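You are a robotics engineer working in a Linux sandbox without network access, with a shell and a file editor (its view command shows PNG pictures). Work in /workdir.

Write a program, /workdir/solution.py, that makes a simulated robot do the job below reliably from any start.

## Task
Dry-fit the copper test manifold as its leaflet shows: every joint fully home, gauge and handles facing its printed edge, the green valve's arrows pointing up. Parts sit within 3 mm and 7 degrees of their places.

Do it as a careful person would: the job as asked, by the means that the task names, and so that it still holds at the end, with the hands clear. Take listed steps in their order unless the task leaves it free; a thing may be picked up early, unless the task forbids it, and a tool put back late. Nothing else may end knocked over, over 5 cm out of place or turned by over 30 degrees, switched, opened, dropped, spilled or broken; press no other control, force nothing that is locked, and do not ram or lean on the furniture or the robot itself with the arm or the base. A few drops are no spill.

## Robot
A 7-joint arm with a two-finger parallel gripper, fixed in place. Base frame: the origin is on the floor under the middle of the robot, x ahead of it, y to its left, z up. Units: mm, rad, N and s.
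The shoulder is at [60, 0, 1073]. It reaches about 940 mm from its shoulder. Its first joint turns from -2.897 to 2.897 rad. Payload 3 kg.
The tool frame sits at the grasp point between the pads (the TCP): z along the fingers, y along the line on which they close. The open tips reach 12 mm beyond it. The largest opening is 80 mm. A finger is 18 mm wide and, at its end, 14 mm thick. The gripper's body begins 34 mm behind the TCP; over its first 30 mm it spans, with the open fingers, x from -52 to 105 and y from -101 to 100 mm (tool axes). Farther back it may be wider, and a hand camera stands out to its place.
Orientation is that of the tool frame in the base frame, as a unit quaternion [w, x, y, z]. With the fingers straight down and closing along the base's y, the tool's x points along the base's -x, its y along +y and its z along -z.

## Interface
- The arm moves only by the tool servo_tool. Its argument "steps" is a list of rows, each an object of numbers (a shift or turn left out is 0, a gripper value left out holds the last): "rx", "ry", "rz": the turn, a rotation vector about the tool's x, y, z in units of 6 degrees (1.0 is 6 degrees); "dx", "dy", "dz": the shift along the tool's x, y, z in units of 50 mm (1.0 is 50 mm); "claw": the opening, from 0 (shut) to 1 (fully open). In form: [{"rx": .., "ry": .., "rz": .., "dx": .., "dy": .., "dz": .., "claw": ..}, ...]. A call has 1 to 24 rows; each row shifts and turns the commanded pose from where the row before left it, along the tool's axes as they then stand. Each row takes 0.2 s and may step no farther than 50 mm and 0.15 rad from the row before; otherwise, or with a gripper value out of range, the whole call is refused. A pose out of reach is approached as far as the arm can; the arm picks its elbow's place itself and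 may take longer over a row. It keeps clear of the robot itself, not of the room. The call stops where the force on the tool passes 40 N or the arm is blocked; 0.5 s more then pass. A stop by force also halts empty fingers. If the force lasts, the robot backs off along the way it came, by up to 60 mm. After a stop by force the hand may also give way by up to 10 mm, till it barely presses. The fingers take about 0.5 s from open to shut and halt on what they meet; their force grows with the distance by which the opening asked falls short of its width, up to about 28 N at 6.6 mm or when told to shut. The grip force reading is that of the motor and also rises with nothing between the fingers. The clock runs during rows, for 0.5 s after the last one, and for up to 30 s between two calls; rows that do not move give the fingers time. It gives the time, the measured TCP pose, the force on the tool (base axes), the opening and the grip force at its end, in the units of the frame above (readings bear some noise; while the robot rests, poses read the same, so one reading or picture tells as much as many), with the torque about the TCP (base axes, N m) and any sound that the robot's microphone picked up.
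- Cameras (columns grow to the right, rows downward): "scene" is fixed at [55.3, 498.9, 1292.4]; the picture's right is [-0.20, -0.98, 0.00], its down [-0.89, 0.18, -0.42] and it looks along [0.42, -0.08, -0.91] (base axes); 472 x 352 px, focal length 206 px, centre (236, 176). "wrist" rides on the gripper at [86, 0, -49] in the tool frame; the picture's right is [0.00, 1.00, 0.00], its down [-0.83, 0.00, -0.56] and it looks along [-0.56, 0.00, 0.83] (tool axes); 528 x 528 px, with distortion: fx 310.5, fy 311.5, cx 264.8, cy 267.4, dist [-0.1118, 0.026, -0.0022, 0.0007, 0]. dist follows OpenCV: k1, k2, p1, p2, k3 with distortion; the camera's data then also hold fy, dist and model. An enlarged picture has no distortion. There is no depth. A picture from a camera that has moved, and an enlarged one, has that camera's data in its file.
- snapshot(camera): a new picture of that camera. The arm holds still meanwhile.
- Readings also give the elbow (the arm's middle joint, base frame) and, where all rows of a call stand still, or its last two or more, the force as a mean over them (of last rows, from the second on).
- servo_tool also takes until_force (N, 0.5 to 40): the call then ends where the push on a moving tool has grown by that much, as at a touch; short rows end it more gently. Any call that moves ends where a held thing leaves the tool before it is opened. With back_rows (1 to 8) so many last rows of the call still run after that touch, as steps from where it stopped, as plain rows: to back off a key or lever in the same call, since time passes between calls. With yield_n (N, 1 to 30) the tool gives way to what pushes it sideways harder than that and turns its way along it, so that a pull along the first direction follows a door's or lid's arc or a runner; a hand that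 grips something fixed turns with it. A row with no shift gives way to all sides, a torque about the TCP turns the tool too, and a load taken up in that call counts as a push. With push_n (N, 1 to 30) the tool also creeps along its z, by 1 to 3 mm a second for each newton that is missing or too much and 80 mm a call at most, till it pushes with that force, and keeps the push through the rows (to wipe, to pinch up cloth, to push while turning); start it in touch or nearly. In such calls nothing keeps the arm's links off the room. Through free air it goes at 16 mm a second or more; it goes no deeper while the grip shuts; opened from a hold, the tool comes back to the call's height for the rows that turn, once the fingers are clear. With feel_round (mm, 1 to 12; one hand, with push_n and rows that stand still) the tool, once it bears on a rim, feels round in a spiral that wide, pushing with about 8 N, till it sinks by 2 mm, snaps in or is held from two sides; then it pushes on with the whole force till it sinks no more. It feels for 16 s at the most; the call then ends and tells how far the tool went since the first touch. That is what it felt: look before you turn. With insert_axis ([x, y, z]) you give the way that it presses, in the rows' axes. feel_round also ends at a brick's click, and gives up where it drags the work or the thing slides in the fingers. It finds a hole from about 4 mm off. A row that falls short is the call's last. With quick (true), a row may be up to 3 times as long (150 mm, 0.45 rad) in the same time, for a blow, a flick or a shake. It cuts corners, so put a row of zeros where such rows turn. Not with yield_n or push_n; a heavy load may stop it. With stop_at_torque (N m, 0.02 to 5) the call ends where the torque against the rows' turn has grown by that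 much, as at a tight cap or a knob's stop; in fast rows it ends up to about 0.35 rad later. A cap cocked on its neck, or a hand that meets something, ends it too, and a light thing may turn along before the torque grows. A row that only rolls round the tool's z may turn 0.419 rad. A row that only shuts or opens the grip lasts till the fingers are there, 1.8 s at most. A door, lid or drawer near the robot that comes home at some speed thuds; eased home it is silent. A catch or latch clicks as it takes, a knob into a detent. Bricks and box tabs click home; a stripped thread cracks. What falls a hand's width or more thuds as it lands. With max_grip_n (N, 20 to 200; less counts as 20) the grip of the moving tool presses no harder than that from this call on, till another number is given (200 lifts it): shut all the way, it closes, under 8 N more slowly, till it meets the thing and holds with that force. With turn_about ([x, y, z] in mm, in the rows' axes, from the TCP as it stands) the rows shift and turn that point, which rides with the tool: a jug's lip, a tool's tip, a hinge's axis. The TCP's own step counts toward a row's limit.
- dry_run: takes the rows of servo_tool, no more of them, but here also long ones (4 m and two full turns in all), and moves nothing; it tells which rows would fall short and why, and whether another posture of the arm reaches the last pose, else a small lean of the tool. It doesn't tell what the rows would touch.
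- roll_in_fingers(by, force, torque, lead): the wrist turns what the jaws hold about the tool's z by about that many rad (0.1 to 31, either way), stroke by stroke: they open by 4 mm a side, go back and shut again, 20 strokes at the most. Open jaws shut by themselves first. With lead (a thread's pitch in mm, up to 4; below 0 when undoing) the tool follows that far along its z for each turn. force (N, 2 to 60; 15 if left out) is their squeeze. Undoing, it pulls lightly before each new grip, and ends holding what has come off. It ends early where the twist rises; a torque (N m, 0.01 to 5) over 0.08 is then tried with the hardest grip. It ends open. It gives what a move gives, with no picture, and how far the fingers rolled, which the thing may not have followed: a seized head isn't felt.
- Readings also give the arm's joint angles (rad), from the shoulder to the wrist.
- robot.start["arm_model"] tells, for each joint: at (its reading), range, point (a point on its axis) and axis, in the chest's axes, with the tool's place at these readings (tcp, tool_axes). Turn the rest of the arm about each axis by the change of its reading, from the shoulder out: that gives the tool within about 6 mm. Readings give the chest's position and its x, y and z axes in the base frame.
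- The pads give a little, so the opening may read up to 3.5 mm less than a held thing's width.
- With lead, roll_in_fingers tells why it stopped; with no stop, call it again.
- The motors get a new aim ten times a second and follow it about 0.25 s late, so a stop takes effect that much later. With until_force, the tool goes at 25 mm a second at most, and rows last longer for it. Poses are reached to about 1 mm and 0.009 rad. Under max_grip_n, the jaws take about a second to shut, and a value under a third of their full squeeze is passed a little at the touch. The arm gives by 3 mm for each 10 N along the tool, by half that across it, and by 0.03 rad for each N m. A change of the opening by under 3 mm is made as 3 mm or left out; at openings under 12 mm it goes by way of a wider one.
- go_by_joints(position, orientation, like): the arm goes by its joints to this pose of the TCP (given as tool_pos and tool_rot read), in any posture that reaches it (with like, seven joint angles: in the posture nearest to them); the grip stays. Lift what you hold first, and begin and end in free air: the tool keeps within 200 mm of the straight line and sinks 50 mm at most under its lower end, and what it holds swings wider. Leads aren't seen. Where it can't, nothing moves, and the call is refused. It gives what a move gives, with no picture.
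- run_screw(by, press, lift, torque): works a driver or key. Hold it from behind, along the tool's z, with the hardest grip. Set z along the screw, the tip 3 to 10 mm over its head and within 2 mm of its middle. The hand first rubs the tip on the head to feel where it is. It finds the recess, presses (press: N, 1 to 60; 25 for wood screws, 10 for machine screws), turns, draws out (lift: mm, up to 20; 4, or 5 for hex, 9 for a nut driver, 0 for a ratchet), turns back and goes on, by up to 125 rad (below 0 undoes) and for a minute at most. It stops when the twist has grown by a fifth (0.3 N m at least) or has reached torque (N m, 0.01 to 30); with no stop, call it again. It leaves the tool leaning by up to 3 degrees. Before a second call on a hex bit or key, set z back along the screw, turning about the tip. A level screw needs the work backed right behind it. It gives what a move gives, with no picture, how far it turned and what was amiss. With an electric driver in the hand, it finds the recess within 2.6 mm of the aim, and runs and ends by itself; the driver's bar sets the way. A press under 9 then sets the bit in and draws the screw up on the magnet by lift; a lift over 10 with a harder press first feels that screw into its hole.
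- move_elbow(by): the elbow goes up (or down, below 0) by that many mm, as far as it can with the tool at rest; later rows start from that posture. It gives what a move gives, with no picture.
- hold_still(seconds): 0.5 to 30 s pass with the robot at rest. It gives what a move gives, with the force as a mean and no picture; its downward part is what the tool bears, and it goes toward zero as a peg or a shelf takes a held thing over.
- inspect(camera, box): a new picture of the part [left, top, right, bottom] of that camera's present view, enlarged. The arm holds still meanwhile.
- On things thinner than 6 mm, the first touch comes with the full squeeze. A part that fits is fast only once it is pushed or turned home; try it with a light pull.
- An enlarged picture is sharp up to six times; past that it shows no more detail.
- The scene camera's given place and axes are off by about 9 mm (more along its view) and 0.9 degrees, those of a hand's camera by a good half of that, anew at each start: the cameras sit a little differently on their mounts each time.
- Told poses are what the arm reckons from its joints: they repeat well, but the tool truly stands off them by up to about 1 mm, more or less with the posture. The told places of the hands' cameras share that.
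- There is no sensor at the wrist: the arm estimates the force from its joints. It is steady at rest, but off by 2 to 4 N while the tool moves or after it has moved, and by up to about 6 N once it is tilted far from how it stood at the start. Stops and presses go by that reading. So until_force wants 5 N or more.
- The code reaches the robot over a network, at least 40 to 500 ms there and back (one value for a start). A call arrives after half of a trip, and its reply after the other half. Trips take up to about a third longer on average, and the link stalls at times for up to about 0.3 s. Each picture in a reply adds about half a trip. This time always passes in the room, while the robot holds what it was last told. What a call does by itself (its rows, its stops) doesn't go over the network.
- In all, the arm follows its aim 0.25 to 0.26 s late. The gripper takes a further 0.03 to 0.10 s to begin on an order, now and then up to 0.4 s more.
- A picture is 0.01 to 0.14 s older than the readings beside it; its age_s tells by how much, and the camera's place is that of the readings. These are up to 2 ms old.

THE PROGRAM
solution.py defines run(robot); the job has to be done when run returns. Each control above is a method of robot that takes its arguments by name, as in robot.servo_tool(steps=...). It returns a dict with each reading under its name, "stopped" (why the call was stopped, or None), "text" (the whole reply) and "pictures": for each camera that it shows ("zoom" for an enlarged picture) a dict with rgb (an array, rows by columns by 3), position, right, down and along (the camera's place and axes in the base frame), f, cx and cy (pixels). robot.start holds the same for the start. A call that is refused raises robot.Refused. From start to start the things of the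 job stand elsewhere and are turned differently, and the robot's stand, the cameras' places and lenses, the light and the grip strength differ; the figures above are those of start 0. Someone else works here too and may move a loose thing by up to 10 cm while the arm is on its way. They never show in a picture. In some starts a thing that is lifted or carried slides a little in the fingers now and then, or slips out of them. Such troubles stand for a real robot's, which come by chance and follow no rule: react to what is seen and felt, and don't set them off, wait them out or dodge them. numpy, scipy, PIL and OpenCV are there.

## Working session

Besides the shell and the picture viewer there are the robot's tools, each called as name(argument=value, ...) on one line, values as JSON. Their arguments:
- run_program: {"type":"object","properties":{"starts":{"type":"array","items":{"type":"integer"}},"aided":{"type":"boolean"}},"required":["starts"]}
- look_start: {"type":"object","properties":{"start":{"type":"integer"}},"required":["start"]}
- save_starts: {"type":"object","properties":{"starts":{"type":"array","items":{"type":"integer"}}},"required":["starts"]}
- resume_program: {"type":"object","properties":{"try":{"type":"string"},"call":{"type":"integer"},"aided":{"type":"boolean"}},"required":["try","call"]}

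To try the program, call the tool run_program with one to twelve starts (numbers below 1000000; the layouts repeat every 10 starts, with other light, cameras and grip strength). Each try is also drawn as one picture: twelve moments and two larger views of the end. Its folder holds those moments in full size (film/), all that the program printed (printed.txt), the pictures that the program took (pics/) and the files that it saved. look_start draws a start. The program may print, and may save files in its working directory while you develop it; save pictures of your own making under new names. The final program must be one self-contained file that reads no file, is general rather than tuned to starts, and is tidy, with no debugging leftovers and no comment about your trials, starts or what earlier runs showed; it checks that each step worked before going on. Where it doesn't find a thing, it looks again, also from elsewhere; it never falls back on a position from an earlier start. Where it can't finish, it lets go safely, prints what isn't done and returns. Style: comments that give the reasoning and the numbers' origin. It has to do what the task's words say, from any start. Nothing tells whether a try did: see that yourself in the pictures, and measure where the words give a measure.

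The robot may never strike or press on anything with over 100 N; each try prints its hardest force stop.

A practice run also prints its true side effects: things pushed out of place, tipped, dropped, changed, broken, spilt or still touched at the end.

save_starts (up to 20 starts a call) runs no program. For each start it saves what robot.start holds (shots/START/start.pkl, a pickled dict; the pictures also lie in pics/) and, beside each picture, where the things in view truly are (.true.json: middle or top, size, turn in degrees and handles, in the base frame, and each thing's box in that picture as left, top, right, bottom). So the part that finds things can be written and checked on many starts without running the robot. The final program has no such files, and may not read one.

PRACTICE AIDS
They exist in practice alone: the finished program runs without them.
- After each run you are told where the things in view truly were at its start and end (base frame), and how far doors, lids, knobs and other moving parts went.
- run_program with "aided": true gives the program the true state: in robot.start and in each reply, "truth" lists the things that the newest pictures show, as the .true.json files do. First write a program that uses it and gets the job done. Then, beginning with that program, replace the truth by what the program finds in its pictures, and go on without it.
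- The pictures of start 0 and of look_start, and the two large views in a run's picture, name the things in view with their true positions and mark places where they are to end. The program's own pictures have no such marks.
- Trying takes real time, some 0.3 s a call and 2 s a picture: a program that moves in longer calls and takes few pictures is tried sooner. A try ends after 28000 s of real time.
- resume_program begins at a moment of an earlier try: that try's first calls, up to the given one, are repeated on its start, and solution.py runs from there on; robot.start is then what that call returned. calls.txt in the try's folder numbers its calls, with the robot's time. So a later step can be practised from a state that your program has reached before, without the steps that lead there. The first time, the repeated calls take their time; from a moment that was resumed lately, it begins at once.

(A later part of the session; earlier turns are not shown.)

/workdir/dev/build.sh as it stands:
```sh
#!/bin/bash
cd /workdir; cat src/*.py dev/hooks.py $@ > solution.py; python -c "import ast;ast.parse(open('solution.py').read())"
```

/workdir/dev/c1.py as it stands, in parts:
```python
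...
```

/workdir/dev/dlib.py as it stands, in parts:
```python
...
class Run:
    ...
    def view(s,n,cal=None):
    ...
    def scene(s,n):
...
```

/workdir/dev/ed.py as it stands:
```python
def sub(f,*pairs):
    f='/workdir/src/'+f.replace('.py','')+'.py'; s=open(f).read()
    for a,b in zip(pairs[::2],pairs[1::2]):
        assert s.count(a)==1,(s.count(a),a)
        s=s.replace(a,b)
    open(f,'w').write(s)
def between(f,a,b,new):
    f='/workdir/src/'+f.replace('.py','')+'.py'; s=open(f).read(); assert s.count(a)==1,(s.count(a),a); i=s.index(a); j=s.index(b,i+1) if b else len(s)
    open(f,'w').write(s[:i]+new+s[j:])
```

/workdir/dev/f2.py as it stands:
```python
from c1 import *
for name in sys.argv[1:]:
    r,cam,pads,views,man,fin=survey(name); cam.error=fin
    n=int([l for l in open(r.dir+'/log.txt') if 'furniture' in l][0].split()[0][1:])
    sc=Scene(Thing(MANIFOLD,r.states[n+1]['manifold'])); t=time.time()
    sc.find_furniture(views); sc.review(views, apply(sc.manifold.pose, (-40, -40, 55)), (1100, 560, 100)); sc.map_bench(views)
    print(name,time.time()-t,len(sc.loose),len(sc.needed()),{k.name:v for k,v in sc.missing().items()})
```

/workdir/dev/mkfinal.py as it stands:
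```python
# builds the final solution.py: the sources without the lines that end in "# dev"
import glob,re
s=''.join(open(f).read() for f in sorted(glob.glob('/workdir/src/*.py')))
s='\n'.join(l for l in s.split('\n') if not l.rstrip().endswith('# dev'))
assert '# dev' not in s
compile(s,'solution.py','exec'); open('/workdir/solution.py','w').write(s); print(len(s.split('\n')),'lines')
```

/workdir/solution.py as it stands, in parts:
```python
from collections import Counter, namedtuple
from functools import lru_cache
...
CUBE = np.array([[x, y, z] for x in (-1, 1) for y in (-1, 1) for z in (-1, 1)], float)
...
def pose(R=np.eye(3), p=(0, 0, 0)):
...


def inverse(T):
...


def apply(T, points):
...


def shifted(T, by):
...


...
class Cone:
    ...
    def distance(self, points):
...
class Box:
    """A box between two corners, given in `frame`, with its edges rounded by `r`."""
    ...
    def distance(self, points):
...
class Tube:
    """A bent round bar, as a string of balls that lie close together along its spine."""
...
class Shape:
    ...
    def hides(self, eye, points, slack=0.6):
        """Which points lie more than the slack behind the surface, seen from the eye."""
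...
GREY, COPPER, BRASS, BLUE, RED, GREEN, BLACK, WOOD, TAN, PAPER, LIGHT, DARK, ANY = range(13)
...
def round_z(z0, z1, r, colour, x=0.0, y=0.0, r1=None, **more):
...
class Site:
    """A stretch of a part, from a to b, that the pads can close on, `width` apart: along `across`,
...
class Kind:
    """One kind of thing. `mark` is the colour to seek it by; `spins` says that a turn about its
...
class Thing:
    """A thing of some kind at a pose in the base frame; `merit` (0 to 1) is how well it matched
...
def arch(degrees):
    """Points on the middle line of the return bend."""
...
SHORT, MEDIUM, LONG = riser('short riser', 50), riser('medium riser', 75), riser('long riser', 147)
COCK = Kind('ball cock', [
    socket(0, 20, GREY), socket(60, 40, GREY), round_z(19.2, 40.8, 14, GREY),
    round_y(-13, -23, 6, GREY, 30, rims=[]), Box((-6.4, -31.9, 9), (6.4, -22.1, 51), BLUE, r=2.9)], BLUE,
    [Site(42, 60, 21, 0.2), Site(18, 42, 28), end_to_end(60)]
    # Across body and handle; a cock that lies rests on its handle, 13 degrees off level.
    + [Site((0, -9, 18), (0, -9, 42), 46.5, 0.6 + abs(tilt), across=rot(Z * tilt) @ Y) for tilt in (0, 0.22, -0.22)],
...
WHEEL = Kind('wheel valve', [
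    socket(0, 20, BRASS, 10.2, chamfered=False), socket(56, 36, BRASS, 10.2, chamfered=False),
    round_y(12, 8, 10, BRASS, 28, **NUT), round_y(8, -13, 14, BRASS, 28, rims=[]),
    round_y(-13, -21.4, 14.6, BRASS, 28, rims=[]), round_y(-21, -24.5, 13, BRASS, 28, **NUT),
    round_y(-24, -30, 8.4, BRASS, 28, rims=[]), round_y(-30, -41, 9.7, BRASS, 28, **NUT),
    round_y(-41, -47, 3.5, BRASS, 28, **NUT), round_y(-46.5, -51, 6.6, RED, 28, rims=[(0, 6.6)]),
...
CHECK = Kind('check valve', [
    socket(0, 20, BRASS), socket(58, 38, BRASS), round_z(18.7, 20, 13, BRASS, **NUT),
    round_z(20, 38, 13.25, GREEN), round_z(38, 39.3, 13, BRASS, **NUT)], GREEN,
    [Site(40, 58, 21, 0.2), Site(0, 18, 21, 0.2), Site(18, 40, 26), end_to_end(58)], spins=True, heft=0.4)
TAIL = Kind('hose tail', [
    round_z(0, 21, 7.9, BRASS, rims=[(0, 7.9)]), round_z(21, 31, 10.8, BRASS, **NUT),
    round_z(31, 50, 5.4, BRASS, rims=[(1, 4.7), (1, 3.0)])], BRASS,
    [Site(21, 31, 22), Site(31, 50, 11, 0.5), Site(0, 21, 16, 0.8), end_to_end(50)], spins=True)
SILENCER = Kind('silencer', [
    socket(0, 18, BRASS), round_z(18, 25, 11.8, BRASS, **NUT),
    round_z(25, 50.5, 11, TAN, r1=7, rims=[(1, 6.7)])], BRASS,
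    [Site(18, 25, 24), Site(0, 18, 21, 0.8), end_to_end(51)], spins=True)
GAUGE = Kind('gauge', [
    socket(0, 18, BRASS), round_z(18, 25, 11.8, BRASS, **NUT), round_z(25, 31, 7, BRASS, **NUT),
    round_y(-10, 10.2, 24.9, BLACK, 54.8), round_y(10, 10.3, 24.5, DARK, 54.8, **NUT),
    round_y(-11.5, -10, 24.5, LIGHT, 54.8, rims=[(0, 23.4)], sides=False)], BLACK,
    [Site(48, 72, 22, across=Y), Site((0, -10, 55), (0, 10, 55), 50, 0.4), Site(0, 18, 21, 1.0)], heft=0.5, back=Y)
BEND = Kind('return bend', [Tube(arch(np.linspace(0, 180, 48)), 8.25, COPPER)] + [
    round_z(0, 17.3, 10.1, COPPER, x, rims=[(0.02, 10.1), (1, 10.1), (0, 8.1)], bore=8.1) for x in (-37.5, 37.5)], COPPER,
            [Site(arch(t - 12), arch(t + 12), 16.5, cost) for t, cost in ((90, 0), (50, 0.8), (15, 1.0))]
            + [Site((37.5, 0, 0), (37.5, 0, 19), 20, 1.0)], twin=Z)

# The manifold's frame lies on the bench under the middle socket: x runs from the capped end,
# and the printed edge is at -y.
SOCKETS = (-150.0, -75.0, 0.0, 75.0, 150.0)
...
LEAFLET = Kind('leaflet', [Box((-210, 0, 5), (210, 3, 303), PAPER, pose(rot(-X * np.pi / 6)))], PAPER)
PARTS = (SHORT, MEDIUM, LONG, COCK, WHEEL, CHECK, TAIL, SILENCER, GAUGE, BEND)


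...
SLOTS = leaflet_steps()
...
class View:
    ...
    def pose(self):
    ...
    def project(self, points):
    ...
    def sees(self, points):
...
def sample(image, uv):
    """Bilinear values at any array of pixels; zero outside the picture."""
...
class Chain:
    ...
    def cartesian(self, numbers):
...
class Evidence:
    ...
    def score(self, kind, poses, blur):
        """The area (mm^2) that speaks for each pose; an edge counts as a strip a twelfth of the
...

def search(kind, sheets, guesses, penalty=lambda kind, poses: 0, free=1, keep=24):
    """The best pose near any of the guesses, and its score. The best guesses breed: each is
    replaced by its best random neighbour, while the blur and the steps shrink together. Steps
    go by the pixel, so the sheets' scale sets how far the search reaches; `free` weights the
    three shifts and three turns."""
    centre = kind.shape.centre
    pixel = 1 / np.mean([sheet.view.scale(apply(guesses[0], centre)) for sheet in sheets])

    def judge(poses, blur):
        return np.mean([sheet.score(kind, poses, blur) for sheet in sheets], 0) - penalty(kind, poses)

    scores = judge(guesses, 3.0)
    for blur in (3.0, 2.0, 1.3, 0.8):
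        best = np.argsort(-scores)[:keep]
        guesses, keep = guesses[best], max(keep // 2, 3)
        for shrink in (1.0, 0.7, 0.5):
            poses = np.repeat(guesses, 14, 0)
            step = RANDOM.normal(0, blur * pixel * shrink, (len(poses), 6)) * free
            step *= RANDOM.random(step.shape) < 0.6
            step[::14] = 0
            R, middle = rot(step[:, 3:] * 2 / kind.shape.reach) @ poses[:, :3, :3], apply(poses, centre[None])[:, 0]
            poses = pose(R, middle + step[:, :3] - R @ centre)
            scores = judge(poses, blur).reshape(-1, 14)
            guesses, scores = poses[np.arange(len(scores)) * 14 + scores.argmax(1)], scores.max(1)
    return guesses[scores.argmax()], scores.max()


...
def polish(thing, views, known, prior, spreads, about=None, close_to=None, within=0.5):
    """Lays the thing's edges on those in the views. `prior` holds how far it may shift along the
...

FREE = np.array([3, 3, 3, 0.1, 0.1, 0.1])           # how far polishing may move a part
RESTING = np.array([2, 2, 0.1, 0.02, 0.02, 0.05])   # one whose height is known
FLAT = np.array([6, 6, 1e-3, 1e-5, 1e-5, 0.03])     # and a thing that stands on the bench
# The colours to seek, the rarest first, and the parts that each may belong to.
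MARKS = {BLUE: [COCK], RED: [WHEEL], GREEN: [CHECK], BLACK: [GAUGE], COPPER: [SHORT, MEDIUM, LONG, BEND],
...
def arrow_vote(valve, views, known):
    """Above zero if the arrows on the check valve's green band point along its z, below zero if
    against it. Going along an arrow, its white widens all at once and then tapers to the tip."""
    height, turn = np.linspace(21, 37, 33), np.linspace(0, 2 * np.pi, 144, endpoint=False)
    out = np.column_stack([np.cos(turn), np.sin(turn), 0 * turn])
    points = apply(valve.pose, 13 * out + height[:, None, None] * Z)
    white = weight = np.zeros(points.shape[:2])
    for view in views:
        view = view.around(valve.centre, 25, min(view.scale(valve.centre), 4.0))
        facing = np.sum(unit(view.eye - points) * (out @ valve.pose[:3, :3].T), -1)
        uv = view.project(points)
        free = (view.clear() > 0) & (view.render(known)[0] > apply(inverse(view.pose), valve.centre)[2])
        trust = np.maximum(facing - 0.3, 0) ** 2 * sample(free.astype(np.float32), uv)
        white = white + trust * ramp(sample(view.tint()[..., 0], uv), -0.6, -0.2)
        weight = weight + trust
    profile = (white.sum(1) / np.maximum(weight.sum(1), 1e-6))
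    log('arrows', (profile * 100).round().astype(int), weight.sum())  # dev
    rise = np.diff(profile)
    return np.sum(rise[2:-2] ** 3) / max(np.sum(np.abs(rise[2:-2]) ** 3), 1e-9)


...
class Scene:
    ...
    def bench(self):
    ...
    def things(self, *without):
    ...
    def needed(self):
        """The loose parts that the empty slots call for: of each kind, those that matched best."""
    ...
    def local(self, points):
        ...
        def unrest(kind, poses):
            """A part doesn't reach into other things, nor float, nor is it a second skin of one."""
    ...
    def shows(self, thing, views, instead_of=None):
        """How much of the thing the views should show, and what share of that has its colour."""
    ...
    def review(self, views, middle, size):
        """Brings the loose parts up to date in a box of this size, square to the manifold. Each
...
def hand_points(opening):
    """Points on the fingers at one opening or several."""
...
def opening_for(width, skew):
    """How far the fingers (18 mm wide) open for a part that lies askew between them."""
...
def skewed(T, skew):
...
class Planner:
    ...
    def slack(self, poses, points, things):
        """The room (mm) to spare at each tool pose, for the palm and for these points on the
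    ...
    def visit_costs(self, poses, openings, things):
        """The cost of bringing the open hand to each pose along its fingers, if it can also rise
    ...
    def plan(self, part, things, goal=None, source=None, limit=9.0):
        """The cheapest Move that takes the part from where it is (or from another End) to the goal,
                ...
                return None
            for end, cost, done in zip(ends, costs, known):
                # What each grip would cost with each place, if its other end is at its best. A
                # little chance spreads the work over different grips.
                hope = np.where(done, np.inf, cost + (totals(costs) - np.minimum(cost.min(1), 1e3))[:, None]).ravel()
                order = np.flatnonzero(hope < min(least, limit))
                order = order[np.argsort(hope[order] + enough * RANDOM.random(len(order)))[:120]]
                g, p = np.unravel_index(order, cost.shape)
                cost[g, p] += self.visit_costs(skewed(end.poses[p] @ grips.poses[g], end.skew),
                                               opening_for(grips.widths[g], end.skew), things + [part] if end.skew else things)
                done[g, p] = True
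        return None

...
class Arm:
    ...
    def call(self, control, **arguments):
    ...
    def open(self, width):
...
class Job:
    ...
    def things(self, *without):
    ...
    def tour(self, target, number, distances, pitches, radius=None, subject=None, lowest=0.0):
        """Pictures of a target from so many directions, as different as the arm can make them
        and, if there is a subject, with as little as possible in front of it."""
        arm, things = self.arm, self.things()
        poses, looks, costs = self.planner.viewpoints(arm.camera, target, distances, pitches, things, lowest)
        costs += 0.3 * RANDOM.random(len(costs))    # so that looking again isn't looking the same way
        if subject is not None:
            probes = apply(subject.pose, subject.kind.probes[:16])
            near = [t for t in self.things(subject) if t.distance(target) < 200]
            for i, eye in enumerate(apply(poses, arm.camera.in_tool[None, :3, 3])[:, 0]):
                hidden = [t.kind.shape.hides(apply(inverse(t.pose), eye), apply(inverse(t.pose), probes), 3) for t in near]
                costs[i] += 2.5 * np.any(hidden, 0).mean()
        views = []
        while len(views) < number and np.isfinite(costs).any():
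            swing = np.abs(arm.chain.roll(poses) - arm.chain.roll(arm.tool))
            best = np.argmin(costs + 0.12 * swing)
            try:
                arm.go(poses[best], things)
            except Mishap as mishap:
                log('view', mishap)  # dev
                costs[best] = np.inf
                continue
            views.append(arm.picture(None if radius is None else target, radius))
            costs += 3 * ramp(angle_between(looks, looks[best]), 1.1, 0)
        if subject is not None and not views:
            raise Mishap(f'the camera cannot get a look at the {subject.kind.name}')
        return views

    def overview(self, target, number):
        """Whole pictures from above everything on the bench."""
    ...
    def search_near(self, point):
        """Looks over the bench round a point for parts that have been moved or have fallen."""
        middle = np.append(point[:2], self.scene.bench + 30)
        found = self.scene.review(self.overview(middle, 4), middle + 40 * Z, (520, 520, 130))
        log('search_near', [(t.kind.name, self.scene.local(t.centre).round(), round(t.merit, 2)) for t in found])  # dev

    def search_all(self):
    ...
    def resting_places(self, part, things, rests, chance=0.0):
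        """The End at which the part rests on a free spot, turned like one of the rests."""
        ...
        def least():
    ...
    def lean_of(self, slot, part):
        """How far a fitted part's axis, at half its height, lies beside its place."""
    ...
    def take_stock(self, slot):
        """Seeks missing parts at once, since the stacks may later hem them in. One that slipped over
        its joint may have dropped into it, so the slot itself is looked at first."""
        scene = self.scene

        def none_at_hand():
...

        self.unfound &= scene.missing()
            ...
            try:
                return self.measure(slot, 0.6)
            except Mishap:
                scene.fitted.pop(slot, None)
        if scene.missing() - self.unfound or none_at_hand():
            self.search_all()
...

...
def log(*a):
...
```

```bash
cd /workdir/dev && export OMP_NUM_THREADS=1 OPENBLAS_NUM_THREADS=1 && python - <<'E'
p='/workdir/src/a_geom.py'; s=open(p).read()
doc='''"""Dry-fits the copper test manifold as its leaflet shows.

Every part is modelled as a few coloured solids. The hand camera is calibrated on the manifold;
parts are then sought by their colours and placed by laying their models' edges on the pictures.
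The slots are filled in the leaflet's order, one move at a time: look at the part afresh, choose
a grip and a way that are clear, measure how it sits in the fingers, push it home by touch, and
check it from the side. A part that lies, or is the wrong way up, is first turned on the bench.
After any mishap the program looks again and carries on from what it sees.
"""

'''
if not s.startswith('"""'): open(p,'w').write(doc+s)
E
cat > lint.py <<'E'
import ast,re,collections,builtins,symtable
s=open('/workdir/solution.py').read(); t=ast.parse(s)
print('long lines',[(i+1,len(l)) for i,l in enumerate(s.split('\n')) if len(l)>124])
words=collections.Counter(re.findall(r'[A-Za-z_]\w*',s))
used=collections.Counter([n.id for n in ast.walk(t) if isinstance(n,ast.Name) and isinstance(n.ctx,ast.Load)]+[n.attr for n in ast.walk(t) if isinstance(n,ast.Attribute) and isinstance(n.ctx,ast.Load)])
for n in ast.walk(t):
    if isinstance(n,(ast.FunctionDef,ast.ClassDef)) and not used[n.name] and not n.name.startswith('__'): print('unused def',n.name)
    if isinstance(n,ast.Attribute) and isinstance(n.ctx,ast.Store) and not used[n.attr]: print('unused attr',n.attr)
    if isinstance(n,(ast.Import,ast.ImportFrom)):
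        for a in n.names:
            if not used[a.asname or a.name]: print('unused import',a.name)
    if isinstance(n,ast.FunctionDef):
        loads={m.id for m in ast.walk(n) if isinstance(m,ast.Name) and isinstance(m.ctx,ast.Load)}
        for m in ast.walk(n):
            if isinstance(m,ast.Name) and isinstance(m.ctx,ast.Store) and m.id not in loads and m.id!='_': print('unused local',n.name,m.id,m.lineno)
            if isinstance(m,ast.ExceptHandler) and m.name and m.name not in loads: print('unused exc',n.name,m.name,m.lineno)
        for a in n.args.args:
            if a.arg not in loads and a.arg!='self': print('unused arg',n.name,a.arg)
top=symtable.symtable(s,'s','exec'); G={x.get_name() for x in top.get_symbols() if x.is_assigned() or x.is_imported() or x.is_namespace()}
for g in G:
    if not used[g] and g!='run': print('unused global',g)
def walk(tb):
    for x in tb.get_symbols():
        if x.is_global() and x.get_name() not in G and not hasattr(builtins,x.get_name()): print('undefined',tb.get_name(),x.get_name())
    for c in tb.get_children(): walk(c)
walk(top)
print([l.strip()[:90] for l in s.split('\n') if re.search(r'\b(start \d|trial|debug|TODO|run \d|truth|\.note)\b',l)])
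E
python mkfinal.py && python lint.py
```

```text
2615 lines
long lines [(1295, 125), (1323, 131), (1367, 125), (1397, 130), (1632, 127), (1680, 131), (1766, 125), (1768, 130), (2057, 127), (2351, 127), (2472, 127)]
unused def run
unused exc tour mishap 1997
unused local search_near found 2051
unused global PARTS
[]
```

```bash
cd /workdir && for n in 1295 1323 1367 1397 1632 1680 1766 1768 2057 2351 2472; do sed -n "${n}p" solution.py; done; awk 'length>120' solution.py | wc -l
```

```text
        return Counter(slot.kind for slot in SLOTS if slot not in self.fitted) - Counter(part.kind for part in self.needed())
            found, score = search(kind, sheets, guesses, lambda _, T: 1e4 * np.maximum(self.local(T[:, :3, 3])[:, 1] - high[1], 0),
        if len(views) < 2 or np.mean([sample(s.gain[colour], s.view.project(seed + 3 * CUBE)).max() for s in sheets]) < 0.15:
        scores = [np.mean([s.score(t.kind, t.pose[None], 0.8) for s in sheets]) - unrest(t.kind, t.pose[None])[0] for t in things]
                                               opening_for(grips.widths[g], end.skew), things + [part] if end.skew else things)
            visits = self.visit_costs(shifted(poses[live], share * way), np.zeros(len(live)), things if share else things + [part])
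        for keep, farthest, turn in ((0, 640, easy), (0.5, 560, roll), (1, 480, roll), (0, 520, easy / 2), (1.4, 480, roll)):
            top = self.chain.cartesian(np.array([[azimuth, np.clip(radius, 420, farthest), height, keep * u, keep * v, turn]]))[0]
        for x, y in [(x, 20) for x in (-100, 130, -330, 350, -530)] + [(x, -170) for x in (-420, -140, 140, 400)] + [(560, 0)]:
            seen = polish(part, [view], self.things(part) + [self.arm.load], [1.5, 1.5, 1e-3, 0.005, 0.005, 0.02], (2, 1, 0.5))
            leans = part.kind in (GAUGE, SILENCER) and np.linalg.norm(self.lean_of(slot, part)) > 2 and self.reseated[slot] < 2
26
```

```bash
cd /workdir && awk 'length>120 && length<=124' solution.py
```

```text
    round_z(0, 17.3, 10.1, COPPER, x, rims=[(0.02, 10.1), (1, 10.1), (0, 8.1)], bore=8.1) for x in (-37.5, 37.5)], COPPER,
    return [Box((-x - pad, side * (opening / 2 - pad), z0 - pad), (x + pad, side * (opening / 2 + y + pad), z1 + pad), ANY)
                low, high = np.maximum(uv.min(0), 0).astype(int), np.minimum(uv.max(0) + 2, depth.shape[::-1]).astype(int)
    for slide, swivel in [(slide, 0) for slide in (-4, 3, 6, 10, 15)] + list(product((0, 4, 9), (0.12, -0.12, 0.3, -0.3))):
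    options = [polish(Thing(kind, T), views, known, [2, 2, 3, 0.03, 0.03, 0.1], (2, 1.2, 0.6)) for T in (part.pose, found)]
    scores = [np.mean([sheet.score(kind, option.pose[None], 0.8) for sheet in sheets]) * option.merit for option in options]
            seen, grey = (n + sample(m.astype(np.float32), view.project(points)) for n, m in ((seen, bare), (grey, plain)))
        for back, up, weight in ((0, 0, 1.5), (1, 0, 0.5), (0, 1, 0), (1 / 3, 0, 0), (2 / 3, 0, 0), (0, 0.5, 0), (1, 1, 0)):
        self.call(self.robot.go_by_joints, position=goal[:3, 3].tolist(), orientation=[w, x, y, z], like=posture.tolist())
        low, high = (np.clip((self.lens['cx'], self.lens['cy']) + edge((local[:, :2] + side * margin) * scale, 0), 0, size)
                hidden = [t.kind.shape.hides(apply(inverse(t.pose), eye), apply(inverse(t.pose), probes), 3) for t in near]
            if least() == np.inf and (move := plan(part, things, self.resting_places(part, things, rests, 2), here, 14)):
            stayed, risen = (polish(Thing(part.kind, T), [view], self.things(part) + [arm.load], RESTING, (1.5, 0.7)).merit
            free = np.logical_and.accumulate(self.planner.slack(path, hand_points(arm.loose_opening), self.things()) > -1)
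            if (fault < 0.5 and not leans) or not tries_left or not (move := self.planner.plan(part, self.things(part))):
```

```bash
cd /workdir/dev && export OMP_NUM_THREADS=1 OPENBLAS_NUM_THREADS=1 && cat > e1.py <<'E'
from ed import *
sub('b_models','''BEND = Kind('return bend', [Tube(arch(np.linspace(0, 180, 48)), 8.25, COPPER)] + [
    round_z(0, 17.3, 10.1, COPPER, x, rims=[(0.02, 10.1), (1, 10.1), (0, 8.1)], bore=8.1) for x in (-37.5, 37.5)], COPPER,
            [Site(arch(t - 12), arch(t + 12), 16.5, cost) for t, cost in ((90, 0), (50, 0.8), (15, 1.0))]
            + [Site((37.5, 0, 0), (37.5, 0, 19), 20, 1.0)], twin=Z)
''','''BEND = Kind('return bend', [
    Tube(arch(np.linspace(0, 180, 48)), 8.25, COPPER),
    *(round_z(0, 17.3, 10.1, COPPER, x, rims=[(0.02, 10.1), (1, 10.1), (0, 8.1)], bore=8.1)
      for x in (-37.5, 37.5))], COPPER,
    [Site(arch(t - 12), arch(t + 12), 16.5, cost) for t, cost in ((90, 0), (50, 0.8), (15, 1.0))]
    + [Site((37.5, 0, 0), (37.5, 0, 19), 20, 1.0)], twin=Z)
''','''    return [Box((-x - pad, side * (opening / 2 - pad), z0 - pad), (x + pad, side * (opening / 2 + y + pad), z1 + pad), ANY)
''','''    half = opening / 2
    return [Box((-x - pad, side * (half - pad), z0 - pad), (x + pad, side * (half + y + pad), z1 + pad), ANY)
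''','''PARTS = (SHORT, MEDIUM, LONG, COCK, WHEEL, CHECK, TAIL, SILENCER, GAUGE, BEND)
''','''PARTS = (SHORT, MEDIUM, LONG, COCK, WHEEL, CHECK, TAIL, SILENCER, GAUGE, BEND)  # dev
''')
sub('c_view','''                low, high = np.maximum(uv.min(0), 0).astype(int), np.minimum(uv.max(0) + 2, depth.shape[::-1]).astype(int)
''','''                low = np.maximum(uv.min(0), 0).astype(int)
                high = np.minimum(uv.max(0) + 2, depth.shape[::-1]).astype(int)
''')
sub('f_scene','''        return Counter(slot.kind for slot in SLOTS if slot not in self.fitted) - Counter(part.kind for part in self.needed())
''','''        wanted = Counter(slot.kind for slot in SLOTS if slot not in self.fitted)
        return wanted - Counter(part.kind for part in self.needed())
''','''            found, score = search(kind, sheets, guesses, lambda _, T: 1e4 * np.maximum(self.local(T[:, :3, 3])[:, 1] - high[1], 0),
''','''            found, score = search(kind, sheets, guesses,
                                  lambda _, T: 1e4 * np.maximum(self.local(T[:, :3, 3])[:, 1] - high[1], 0),
''','''        if len(views) < 2 or np.mean([sample(s.gain[colour], s.view.project(seed + 3 * CUBE)).max() for s in sheets]) < 0.15:
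''','''        gains = [sample(sheet.gain[colour], sheet.view.project(seed + 3 * CUBE)).max() for sheet in sheets]
        if len(views) < 2 or np.mean(gains) < 0.15:
''','''        scores = [np.mean([s.score(t.kind, t.pose[None], 0.8) for s in sheets]) - unrest(t.kind, t.pose[None])[0] for t in things]
''','''        scores = [support(thing, sheets) - unrest(thing.kind, thing.pose[None])[0] for thing in things]
''','''    for slide, swivel in [(slide, 0) for slide in (-4, 3, 6, 10, 15)] + list(product((0, 4, 9), (0.12, -0.12, 0.3, -0.3))):
''','''    for slide, swivel in [*product((-4, 3, 6, 10, 15), [0]), *product((0, 4, 9), (0.12, -0.12, 0.3, -0.3))]:
''','''    options = [polish(Thing(kind, T), views, known, [2, 2, 3, 0.03, 0.03, 0.1], (2, 1.2, 0.6)) for T in (part.pose, found)]
    scores = [np.mean([sheet.score(kind, option.pose[None], 0.8) for sheet in sheets]) * option.merit for option in options]
''','''    options = [polish(Thing(kind, T), views, known, SEATED, (2, 1.2, 0.6)) for T in (part.pose, found)]
    scores = [support(option, sheets) * option.merit for option in options]
''','''            seen, grey = (n + sample(m.astype(np.float32), view.project(points)) for n, m in ((seen, bare), (grey, plain)))
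''','''            uv = view.project(points)
            seen, grey = seen + sample(bare.astype(np.float32), uv), grey + sample(plain.astype(np.float32), uv)
''','''FREE = np.array([3, 3, 3, 0.1, 0.1, 0.1])           # how far polishing may move a part
RESTING = np.array([2, 2, 0.1, 0.02, 0.02, 0.05])   # one whose height is known
FLAT = np.array([6, 6, 1e-3, 1e-5, 1e-5, 0.03])     # and a thing that stands on the bench
''','''# How far polishing may shift and turn a thing:
FREE = np.array([3, 3, 3, 0.1, 0.1, 0.1])                   # a loose part
RESTING = np.array([2, 2, 0.1, 0.02, 0.02, 0.05])           # one whose height is known
SEATED = np.array([2, 2, 3, 0.03, 0.03, 0.1])               # one in its joint
SWAYING = np.array([1.5, 1.5, 1e-3, 0.005, 0.005, 0.02])    # one that has been checked there
FLAT = np.array([6, 6, 1e-3, 1e-5, 1e-5, 0.03])             # furniture on the bench
''')
sub('e_search','''def search(kind, sheets, guesses,''','''def support(thing, sheets):
    """The area that speaks for a thing, as a mean over the sharp pictures."""
    return np.mean([sheet.score(thing.kind, thing.pose[None], 0.8) for sheet in sheets])


def search(kind, sheets, guesses,''')
sub('g_plan','''                cost[g, p] += self.visit_costs(skewed(end.poses[p] @ grips.poses[g], end.skew),
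                                               opening_for(grips.widths[g], end.skew), things + [part] if end.skew else things)
''','''                tools, openings = skewed(end.poses[p] @ grips.poses[g], end.skew), opening_for(grips.widths[g], end.skew)
                cost[g, p] += self.visit_costs(tools, openings, things + [part] if end.skew else things)
'''.replace('''                tools, openings = skewed(end.poses[p] @ grips.poses[g], end.skew), opening_for(grips.widths[g], end.skew)
''','''                tools = skewed(end.poses[p] @ grips.poses[g], end.skew)
                openings = opening_for(grips.widths[g], end.skew)
'''),'''            visits = self.visit_costs(shifted(poses[live], share * way), np.zeros(len(live)), things if share else things + [part])
            costs[live] += visits / 3
''','''            around = things if share else things + [part]
            costs[live] += self.visit_costs(shifted(poses[live], share * way), np.zeros(len(live)), around) / 3
''','''        for keep, farthest, turn in ((0, 640, easy), (0.5, 560, roll), (1, 480, roll), (0, 520, easy / 2), (1.4, 480, roll)):
''','''        tops = (0, 640, easy), (0.5, 560, roll), (1, 480, roll), (0, 520, easy / 2), (1.4, 480, roll)
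        for keep, farthest, turn in tops:
''','''            top = self.chain.cartesian(np.array([[azimuth, np.clip(radius, 420, farthest), height, keep * u, keep * v, turn]]))[0]
''','''            numbers = azimuth, np.clip(radius, 420, farthest), height, keep * u, keep * v, turn
            top = self.chain.cartesian(np.array([numbers]))[0]
''','''        for back, up, weight in ((0, 0, 1.5), (1, 0, 0.5), (0, 1, 0), (1 / 3, 0, 0), (2 / 3, 0, 0), (0, 0.5, 0), (1, 1, 0)):
''','''        stations = (0, 0, 1.5), (1, 0, 0.5), (0, 1, 0), (1 / 3, 0, 0), (2 / 3, 0, 0), (0, 0.5, 0), (1, 1, 0)
        for back, up, weight in stations:
''')
sub('h_arm','''        self.call(self.robot.go_by_joints, position=goal[:3, 3].tolist(), orientation=[w, x, y, z], like=posture.tolist())
''','''        self.call(self.robot.go_by_joints, position=goal[:3, 3].tolist(), orientation=[w, x, y, z],
                  like=posture.tolist())
''','''        low, high = (np.clip((self.lens['cx'], self.lens['cy']) + edge((local[:, :2] + side * margin) * scale, 0), 0, size)
''','''        centre = self.lens['cx'], self.lens['cy']
        low, high = (np.clip(centre + edge((local[:, :2] + side * margin) * scale, 0), 0, size)
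''')
sub('i_job','''        for x, y in [(x, 20) for x in (-100, 130, -330, 350, -530)] + [(x, -170) for x in (-420, -140, 140, 400)] + [(560, 0)]:
''','''        for x, y in [*product((-100, 130, -330, 350, -530), [20]), *product((-420, -140, 140, 400), [-170]), (560, 0)]:
''','''[1.5, 1.5, 1e-3, 0.005, 0.005, 0.02], (2, 1, 0.5))''','''SWAYING, (2, 1, 0.5))''',
'''            leans = part.kind in (GAUGE, SILENCER) and np.linalg.norm(self.lean_of(slot, part)) > 2 and self.reseated[slot] < 2
            if (fault < 0.5 and not leans) or not tries_left or not (move := self.planner.plan(part, self.things(part))):
                break
''','''            leans = part.kind in (GAUGE, SILENCER) and np.linalg.norm(self.lean_of(slot, part)) > 2
            worth_it = fault >= 0.5 or (leans and self.reseated[slot] < 2)
            if not (worth_it and tries_left and (move := self.planner.plan(part, self.things(part)))):
                break
''','''                hidden = [t.kind.shape.hides(apply(inverse(t.pose), eye), apply(inverse(t.pose), probes), 3) for t in near]
''','''                hidden = [shape.hides(apply(into, eye), apply(into, probes), 3) for shape, into in near]
''','''            near = [t for t in self.things(subject) if t.distance(target) < 200]
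''','''            near = [(t.kind.shape, inverse(t.pose)) for t in self.things(subject) if t.distance(target) < 200]
''','''            if least() == np.inf and (move := plan(part, things, self.resting_places(part, things, rests, 2), here, 14)):
                options.append((move.cost, move, False))
''','''            if least() < np.inf:
                break
            if move := plan(part, things, self.resting_places(part, things, rests, 2), here, 14):
                options.append((move.cost, move, False))
''','''            stayed, risen = (polish(Thing(part.kind, T), [view], self.things(part) + [arm.load], RESTING, (1.5, 0.7)).merit
''','''            known = self.things(part) + [arm.load]
            stayed, risen = (polish(Thing(part.kind, T), [view], known, RESTING, (1.5, 0.7)).merit
''','''            free = np.logical_and.accumulate(self.planner.slack(path, hand_points(arm.loose_opening), self.things()) > -1)
''','''            slack = self.planner.slack(path, hand_points(arm.loose_opening), self.things())
            free = np.logical_and.accumulate(slack > -1)
''','''            except Mishap as mishap:
                log('view', mishap)  # dev
''','''            except Mishap:
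                log('view', sys.exc_info()[1])  # dev
''','''        found = self.scene.review(self.overview(middle, 4), middle + 40 * Z, (520, 520, 130))
        log('search_near', [(t.kind.name, self.scene.local(t.centre).round(), round(t.merit, 2)) for t in found])  # dev
''','''        before = list(self.scene.loose)  # dev
        self.scene.review(self.overview(middle, 4), middle + 40 * Z, (520, 520, 130))
        log('search_near', [(t.kind.name, self.scene.local(t.centre).round(), round(t.merit, 2)) for t in self.scene.loose if t not in before])  # dev
''')
sub('a_geom','from collections import','import sys  # dev\nfrom collections import')
E
python e1.py && python mkfinal.py && python lint.py && awk 'length>120' ../solution.py; cd .. && bash dev/build.sh && cd dev && timeout 500 python f2.py 034_start106 2>&1 | tail -n 4 | cut -c1-200
```

```text
2641 lines
long lines []
unused def run
[]
034_start106 47.54568099975586 16 16 {}
```

run_program(starts=[113,117,112,118,110,115], aided=true)

```text
start 113: the program ran to its end; ended at 1668 s after 735 calls; force stops 0; side effects: none; picture: runs/035_start113/film.png
truly, at the start (base frame, mm): short copper riser middle [667.0, 527.0, 755.0], turned 35.0 degrees; blue ball cock middle [464.0, 105.0, 760.0], turned 128.0 degrees; short copper riser middle [516.0, 585.0, 755.0], turned -134.0 degrees; manifold gauge middle [677.0, -32.0, 770.0], turned 105.0 degrees; medium copper riser middle [646.0, 422.0, 785.0], turned -79.0 degrees; wheel valve middle [637.0, -114.0, 765.0], turned -62.0 degrees; hose tail middle [428.0, 573.0, 740.0], turned 17.0 degrees; medium copper riser middle [636.0, 476.0, 785.0], turned -79.0 degrees; check valve middle [608.0, -256.0, 759.0], turned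 -3.0 degrees; short copper riser middle [381.0, 298.0, 755.0], turned 74.0 degrees; return bend middle [559.0, 139.0, 774.0], turned 70.0 degrees; long copper riser middle [626.0, 530.0, 821.0], turned -79.0 degrees; short copper riser middle [680.0, 284.0, 755.0], turned -157.0 degrees; blue ball cock middle [732.0, -247.0, 760.0], turned 17.0 degrees; short copper riser middle [680.0, 582.0, 755.0], turned -34.0 degrees; air silencer middle [650.0, 116.0, 774.0], turned 85.0 degrees
truly, at the end (base frame, mm): short copper riser middle [609.0, 20.0, 871.0], turned 60.0 degrees; blue ball cock middle [601.0, 320.0, 834.0], turned -90.0 degrees; short copper riser middle [610.0, 20.0, 797.0], turned -144.0 degrees; manifold gauge middle [609.0, 320.0, 918.0], turned -90.0 degrees; medium copper riser middle [610.0, 245.0, 810.0], turned -140.0 degrees; wheel valve middle [585.0, 244.0, 856.0], turned -88.0 degrees; hose tail middle [607.0, 245.0, 892.0], turned 72.0 degrees; medium copper riser middle [610.0, 170.0, 809.0], turned -126.0 degrees; check valve middle [610.0, 170.0, 858.0], turned -148.0 degrees; short copper riser middle [610.0, 320.0, 871.0], turned -60.0 degrees; return bend middle [610.0, 132.0, 934.0], turned 90.0 degrees; long copper riser middle [610.0, 95.0, 845.0], turned -73.0 degrees; short copper riser middle [610.0, 320.0, 797.0], turned -141.0 degrees; blue ball cock middle [600.0, 20.0, 834.0], turned -90.0 degrees; short copper riser middle [610.0, 170.0, 894.0], turned -108.0 degrees; air silencer middle [608.0, 21.0, 903.0], turned 139.0 degrees
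Set back: the hose tail over socket 2 would not go home.
Set back: the wheel valve over socket 2 is not in its joint.
Set back: the short riser has been moved.
The manifold is dry-fitted and checked.
fitted 16 calls 735 real 1065 cpu 173

start 117: the program ran to its end; ended at 1190 s after 598 calls; force stops 0; side effects: none; picture: runs/035_start117/film.png
truly, at the start (base frame, mm): short copper riser middle [536.0, 628.0, 755.0], turned -76.0 degrees; blue ball cock middle [567.0, 28.0, 760.0], turned 8.0 degrees; short copper riser middle [435.0, 545.0, 755.0], turned 12.0 degrees; manifold gauge middle [506.0, -65.0, 788.0], turned 91.0 degrees; medium copper riser middle [695.0, 480.0, 785.0], turned -90.0 degrees; wheel valve middle [745.0, 55.0, 757.0], turned 13.0 degrees; hose tail middle [545.0, 426.0, 755.0], turned 143.0 degrees; medium copper riser middle [695.0, 535.0, 785.0], turned -90.0 degrees; check valve middle [721.0, 154.0, 759.0], turned -31.0 degrees; short copper riser middle [676.0, 324.0, 774.0], turned 38.0 degrees; return bend middle [447.0, 308.0, 763.0], turned 167.0 degrees; long copper riser middle [695.0, 590.0, 821.0], turned -90.0 degrees; short copper riser middle [628.0, 314.0, 774.0], turned 178.0 degrees; blue ball cock middle [428.0, 144.0, 760.0], turned 72.0 degrees; short copper riser middle [749.0, 547.0, 755.0], turned 165.0 degrees
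truly, at the end (base frame, mm): short copper riser middle [659.0, 70.0, 871.0], turned -77.0 degrees; blue ball cock middle [650.0, 370.0, 834.0], turned -90.0 degrees; short copper riser middle [659.0, 370.0, 871.0], turned 51.0 degrees; manifold gauge middle [658.0, 370.0, 918.0], turned -91.0 degrees; medium copper riser middle [659.0, 295.0, 810.0], turned -50.0 degrees; wheel valve middle [635.0, 294.0, 856.0], turned -88.0 degrees; hose tail middle [657.0, 294.0, 892.0], turned -108.0 degrees; medium copper riser middle [660.0, 220.0, 809.0], turned -20.0 degrees; check valve middle [660.0, 220.0, 858.0], turned 67.0 degrees; return bend middle [660.0, 183.0, 934.0], turned -90.0 degrees; long copper riser middle [660.0, 145.0, 845.0], turned -93.0 degrees; short copper riser middle [660.0, 370.0, 797.0], turned -77.0 degrees; blue ball cock middle [650.0, 70.0, 834.0], turned -92.0 degrees; short copper riser middle [660.0, 220.0, 894.0], turned 105.0 degrees; air silencer middle [658.0, 70.0, 903.0], turned -16.0 degrees; manifold leaflet middle [922.0, 122.0, 863.0], turned -97.0 degrees
Set back: the medium riser slipped out of the fingers.
The manifold is dry-fitted and checked.
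fitted 16 calls 598 real 826 cpu 163

start 112: the program ran to its end; ended at 1152 s after 614 calls; force stops 0; side effects: none; picture: runs/035_start112/film.png
truly, at the start (base frame, mm): short copper riser middle [392.0, 9.0, 755.0], turned -14.0 degrees; blue ball cock middle [632.0, -172.0, 760.0], turned 94.0 degrees; short copper riser middle [686.0, 300.0, 755.0], turned -128.0 degrees; manifold gauge middle [420.0, -317.0, 788.0], turned -22.0 degrees; medium copper riser middle [606.0, 325.0, 785.0], turned -90.0 degrees; wheel valve middle [383.0, -408.0, 757.0], turned -88.0 degrees; hose tail middle [588.0, 20.0, 774.0], turned -98.0 degrees; medium copper riser middle [606.0, 380.0, 785.0], turned -90.0 degrees; check valve middle [381.0, -203.0, 759.0], turned -118.0 degrees; short copper riser middle [573.0, 473.0, 755.0], turned -72.0 degrees; return bend middle [455.0, 132.0, 763.0], turned -106.0 degrees; long copper riser middle [607.0, 435.0, 821.0], turned -90.0 degrees; short copper riser middle [640.0, 263.0, 755.0], turned -31.0 degrees; blue ball cock middle [692.0, -332.0, 760.0], turned 57.0 degrees; short copper riser middle [520.0, 403.0, 773.0], turned 77.0 degrees; air silencer middle [539.0, -257.0, 773.0], turned 93.0 degrees
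truly, at the end (base frame, mm): blue ball cock middle [551.0, 170.0, 834.0], turned -90.0 degrees; short copper riser middle [559.0, 170.0, 871.0], turned -107.0 degrees; manifold gauge middle [558.0, 170.0, 918.0], turned -90.0 degrees; medium copper riser middle [559.0, 95.0, 810.0], turned -28.0 degrees; wheel valve middle [535.0, 95.0, 856.0], turned -90.0 degrees; hose tail middle [557.0, 95.0, 892.0], turned -141.0 degrees; medium copper riser middle [560.0, 20.0, 809.0], turned -51.0 degrees; check valve middle [560.0, 20.0, 858.0], turned 109.0 degrees; short copper riser middle [560.0, 20.0, 894.0], turned -108.0 degrees; return bend middle [560.0, -18.0, 934.0], turned -90.0 degrees; long copper riser middle [560.0, -55.0, 845.0], turned -97.0 degrees; short copper riser middle [560.0, 170.0, 797.0], turned 65.0 degrees; blue ball cock middle [550.0, -130.0, 834.0], turned -90.0 degrees; short copper riser middle [559.0, -130.0, 871.0], turned 29.0 degrees; air silencer middle [558.0, -130.0, 903.0], turned -151.0 degrees; fittings board middle [489.0, -306.0, 747.0], turned -93.0 degrees
Set back: the short riser has been moved.
The manifold is dry-fitted and checked.
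fitted 16 calls 614 real 803 cpu 154

start 118: the program ran to its end; ended at 1325 s after 650 calls; force stops 0; side effects: none; picture: runs/035_start118/film.png
truly, at the start (base frame, mm): short copper riser middle [742.0, 381.0, 755.0], turned -142.0 degrees; blue ball cock middle [538.0, -258.0, 778.0], turned 99.0 degrees; short copper riser middle [704.0, 348.0, 755.0], turned -133.0 degrees; manifold gauge middle [499.0, -32.0, 770.0], turned -155.0 degrees; medium copper riser middle [645.0, 380.0, 785.0], turned -90.0 degrees; wheel valve middle [697.0, -159.0, 775.0], turned -83.0 degrees; hose tail middle [410.0, 201.0, 755.0], turned -166.0 degrees; medium copper riser middle [645.0, 435.0, 785.0], turned -90.0 degrees; check valve middle [631.0, -320.0, 743.0], turned -152.0 degrees; short copper riser middle [375.0, 286.0, 755.0], turned 49.0 degrees; return bend middle [456.0, 272.0, 763.0], turned -137.0 degrees; long copper riser middle [645.0, 490.0, 821.0], turned -90.0 degrees; short copper riser middle [485.0, 534.0, 755.0], turned -52.0 degrees; blue ball cock middle [364.0, -154.0, 760.0], turned 48.0 degrees; short copper riser middle [528.0, 549.0, 738.0], turned 0.0 degrees; air silencer middle [435.0, -332.0, 755.0], turned 5.0 degrees
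truly, at the end (base frame, mm): blue ball cock middle [601.0, 270.0, 834.0], turned -89.0 degrees; short copper riser middle [610.0, 270.0, 797.0], turned -118.0 degrees; manifold gauge middle [609.0, 270.0, 918.0], turned -90.0 degrees; medium copper riser middle [609.0, 195.0, 810.0], turned -143.0 degrees; wheel valve middle [585.0, 195.0, 856.0], turned -89.0 degrees; hose tail middle [607.0, 195.0, 892.0], turned -122.0 degrees; medium copper riser middle [610.0, 120.0, 809.0], turned -131.0 degrees; check valve middle [610.0, 120.0, 858.0], turned -147.0 degrees; return bend middle [610.0, 83.0, 934.0], turned -90.0 degrees; long copper riser middle [610.0, 45.0, 845.0], turned 50.0 degrees; short copper riser middle [610.0, 270.0, 871.0], turned -167.0 degrees; blue ball cock middle [600.0, -30.0, 834.0], turned -91.0 degrees; short copper riser middle [610.0, 120.0, 894.0], turned -83.0 degrees; air silencer middle [608.0, -29.0, 903.0], turned -12.0 degrees; manifold leaflet middle [877.0, 105.0, 863.0], turned -99.0 degrees; fittings board middle [584.0, -182.0, 747.0], turned -84.0 degrees
Set back: the check valve has been moved.
The manifold is dry-fitted and checked.
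fitted 16 calls 650 real 882 cpu 154

start 110: the program ran to its end; ended at 1221 s after 619 calls; force stops 0; side effects: none; picture: runs/035_start110/film.png
truly, at the start (base frame, mm): short copper riser middle [125.0, 733.0, 755.0], turned -75.0 degrees; blue ball cock middle [598.0, -49.0, 760.0], turned -141.0 degrees; short copper riser middle [140.0, 356.0, 755.0], turned 77.0 degrees; manifold gauge middle [782.0, 121.0, 770.0], turned 87.0 degrees; medium copper riser middle [293.0, 619.0, 785.0], turned -45.0 degrees; wheel valve middle [433.0, 175.0, 757.0], turned -76.0 degrees; hose tail middle [210.0, 758.0, 755.0], turned -104.0 degrees; medium copper riser middle [254.0, 658.0, 785.0], turned -45.0 degrees; check valve middle [541.0, 443.0, 759.0], turned -122.0 degrees; short copper riser middle [217.0, 445.0, 755.0], turned -137.0 degrees; return bend middle [233.0, 332.0, 763.0], turned 113.0 degrees; long copper riser middle [215.0, 697.0, 821.0], turned -45.0 degrees; short copper riser middle [136.0, 425.0, 755.0], turned -162.0 degrees; blue ball cock middle [313.0, 229.0, 760.0], turned -171.0 degrees; short copper riser middle [157.0, 601.0, 773.0], turned 0.0 degrees; air silencer middle [535.0, 234.0, 741.0], turned 6.0 degrees
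truly, at the end (base frame, mm): short copper riser middle [345.0, 516.0, 871.0], turned 9.0 degrees; blue ball cock middle [339.0, 510.0, 834.0], turned -45.0 degrees; manifold gauge middle [345.0, 515.0, 918.0], turned -45.0 degrees; wheel valve middle [381.0, 446.0, 856.0], turned -46.0 degrees; hose tail middle [397.0, 461.0, 892.0], turned -135.0 degrees; check valve middle [452.0, 410.0, 858.0], turned -34.0 degrees; return bend middle [479.0, 384.0, 934.0], turned 135.0 degrees; long copper riser middle [505.0, 357.0, 845.0], turned -27.0 degrees; blue ball cock middle [552.0, 298.0, 834.0], turned -45.0 degrees; air silencer middle [557.0, 304.0, 903.0], turned 14.0 degrees; fittings board middle [635.0, 148.0, 747.0], turned -44.0 degrees; manifold leaflet middle [574.0, 672.0, 863.0], turned -57.0 degrees
The manifold is dry-fitted and checked.
fitted 16 calls 619 real 862 cpu 158

start 115: the program ran to its end; ended at 2518 s after 1341 calls; force stops 0; side effects: none; picture: runs/035_start115/film.png
truly, at the start (base frame, mm): blue ball cock middle [602.0, 275.0, 778.0], turned -134.0 degrees; short copper riser middle [388.0, 598.0, 755.0], turned 110.0 degrees; manifold gauge middle [720.0, 318.0, 770.0], turned 11.0 degrees; medium copper riser middle [274.0, 648.0, 785.0], turned -38.0 degrees; wheel valve middle [395.0, 295.0, 757.0], turned 106.0 degrees; medium copper riser middle [231.0, 682.0, 785.0], turned -38.0 degrees; check valve middle [484.0, 262.0, 759.0], turned 81.0 degrees; return bend middle [355.0, 472.0, 782.0], turned -55.0 degrees; long copper riser middle [188.0, 716.0, 821.0], turned -38.0 degrees; short copper riser middle [257.0, 334.0, 755.0], turned 136.0 degrees; blue ball cock middle [296.0,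 261.0, 760.0], turned 27.0 degrees; short copper riser middle [298.0, 394.0, 755.0], turned -158.0 degrees; air silencer middle [550.0, 314.0, 774.0], turned -137.0 degrees; pipe board middle [172.0, 607.0, 747.0], turned -38.0 degrees; manifold leaflet middle [568.0, 665.0, 863.0], turned -47.0 degrees
truly, at the end (base frame, mm): short copper riser middle [522.0, 339.0, 871.0], turned 84.0 degrees; blue ball cock middle [305.0, 545.0, 834.0], turned -46.0 degrees; short copper riser middle [311.0, 551.0, 797.0], turned 83.0 degrees; manifold gauge middle [311.0, 550.0, 918.0], turned -45.0 degrees; medium copper riser middle [364.0, 498.0, 810.0], turned -41.0 degrees; wheel valve middle [346.0, 481.0, 856.0], turned -45.0 degrees; hose tail middle [362.0, 496.0, 892.0], turned 169.0 degrees; medium copper riser middle [417.0, 446.0, 809.0], turned -94.0 degrees; check valve middle [417.0, 446.0, 858.0], turned -41.0 degrees; short copper riser middle [417.0, 445.0, 894.0], turned -131.0 degrees; return bend middle [346.0, 304.0, 739.0], turned -90.0 degrees; long copper riser middle [470.0, 392.0, 845.0], turned -57.0 degrees; blue ball cock middle [516.0, 333.0, 834.0], turned -45.0 degrees; short copper riser middle [523.0, 339.0, 797.0], turned -141.0 degrees; air silencer middle [522.0, 338.0, 903.0], turned -138.0 degrees; fittings board middle [605.0, 165.0, 747.0], turned -39.0 degrees
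Set back: the ball cock has been moved.
Set back: the return bend slipped out of the fingers.
Set back: the robot refused a move (it found no way there; nothing moved).
Set back: the return bend slipped out of the fingers.
Set back: the return bend slipped out of the fingers.
Stopped, since the return bend over socket 3 and 4 could not be fitted.
Not done: the return bend over socket 3 and 4.
fitted 15 calls 1341 real 1628 cpu 352
```

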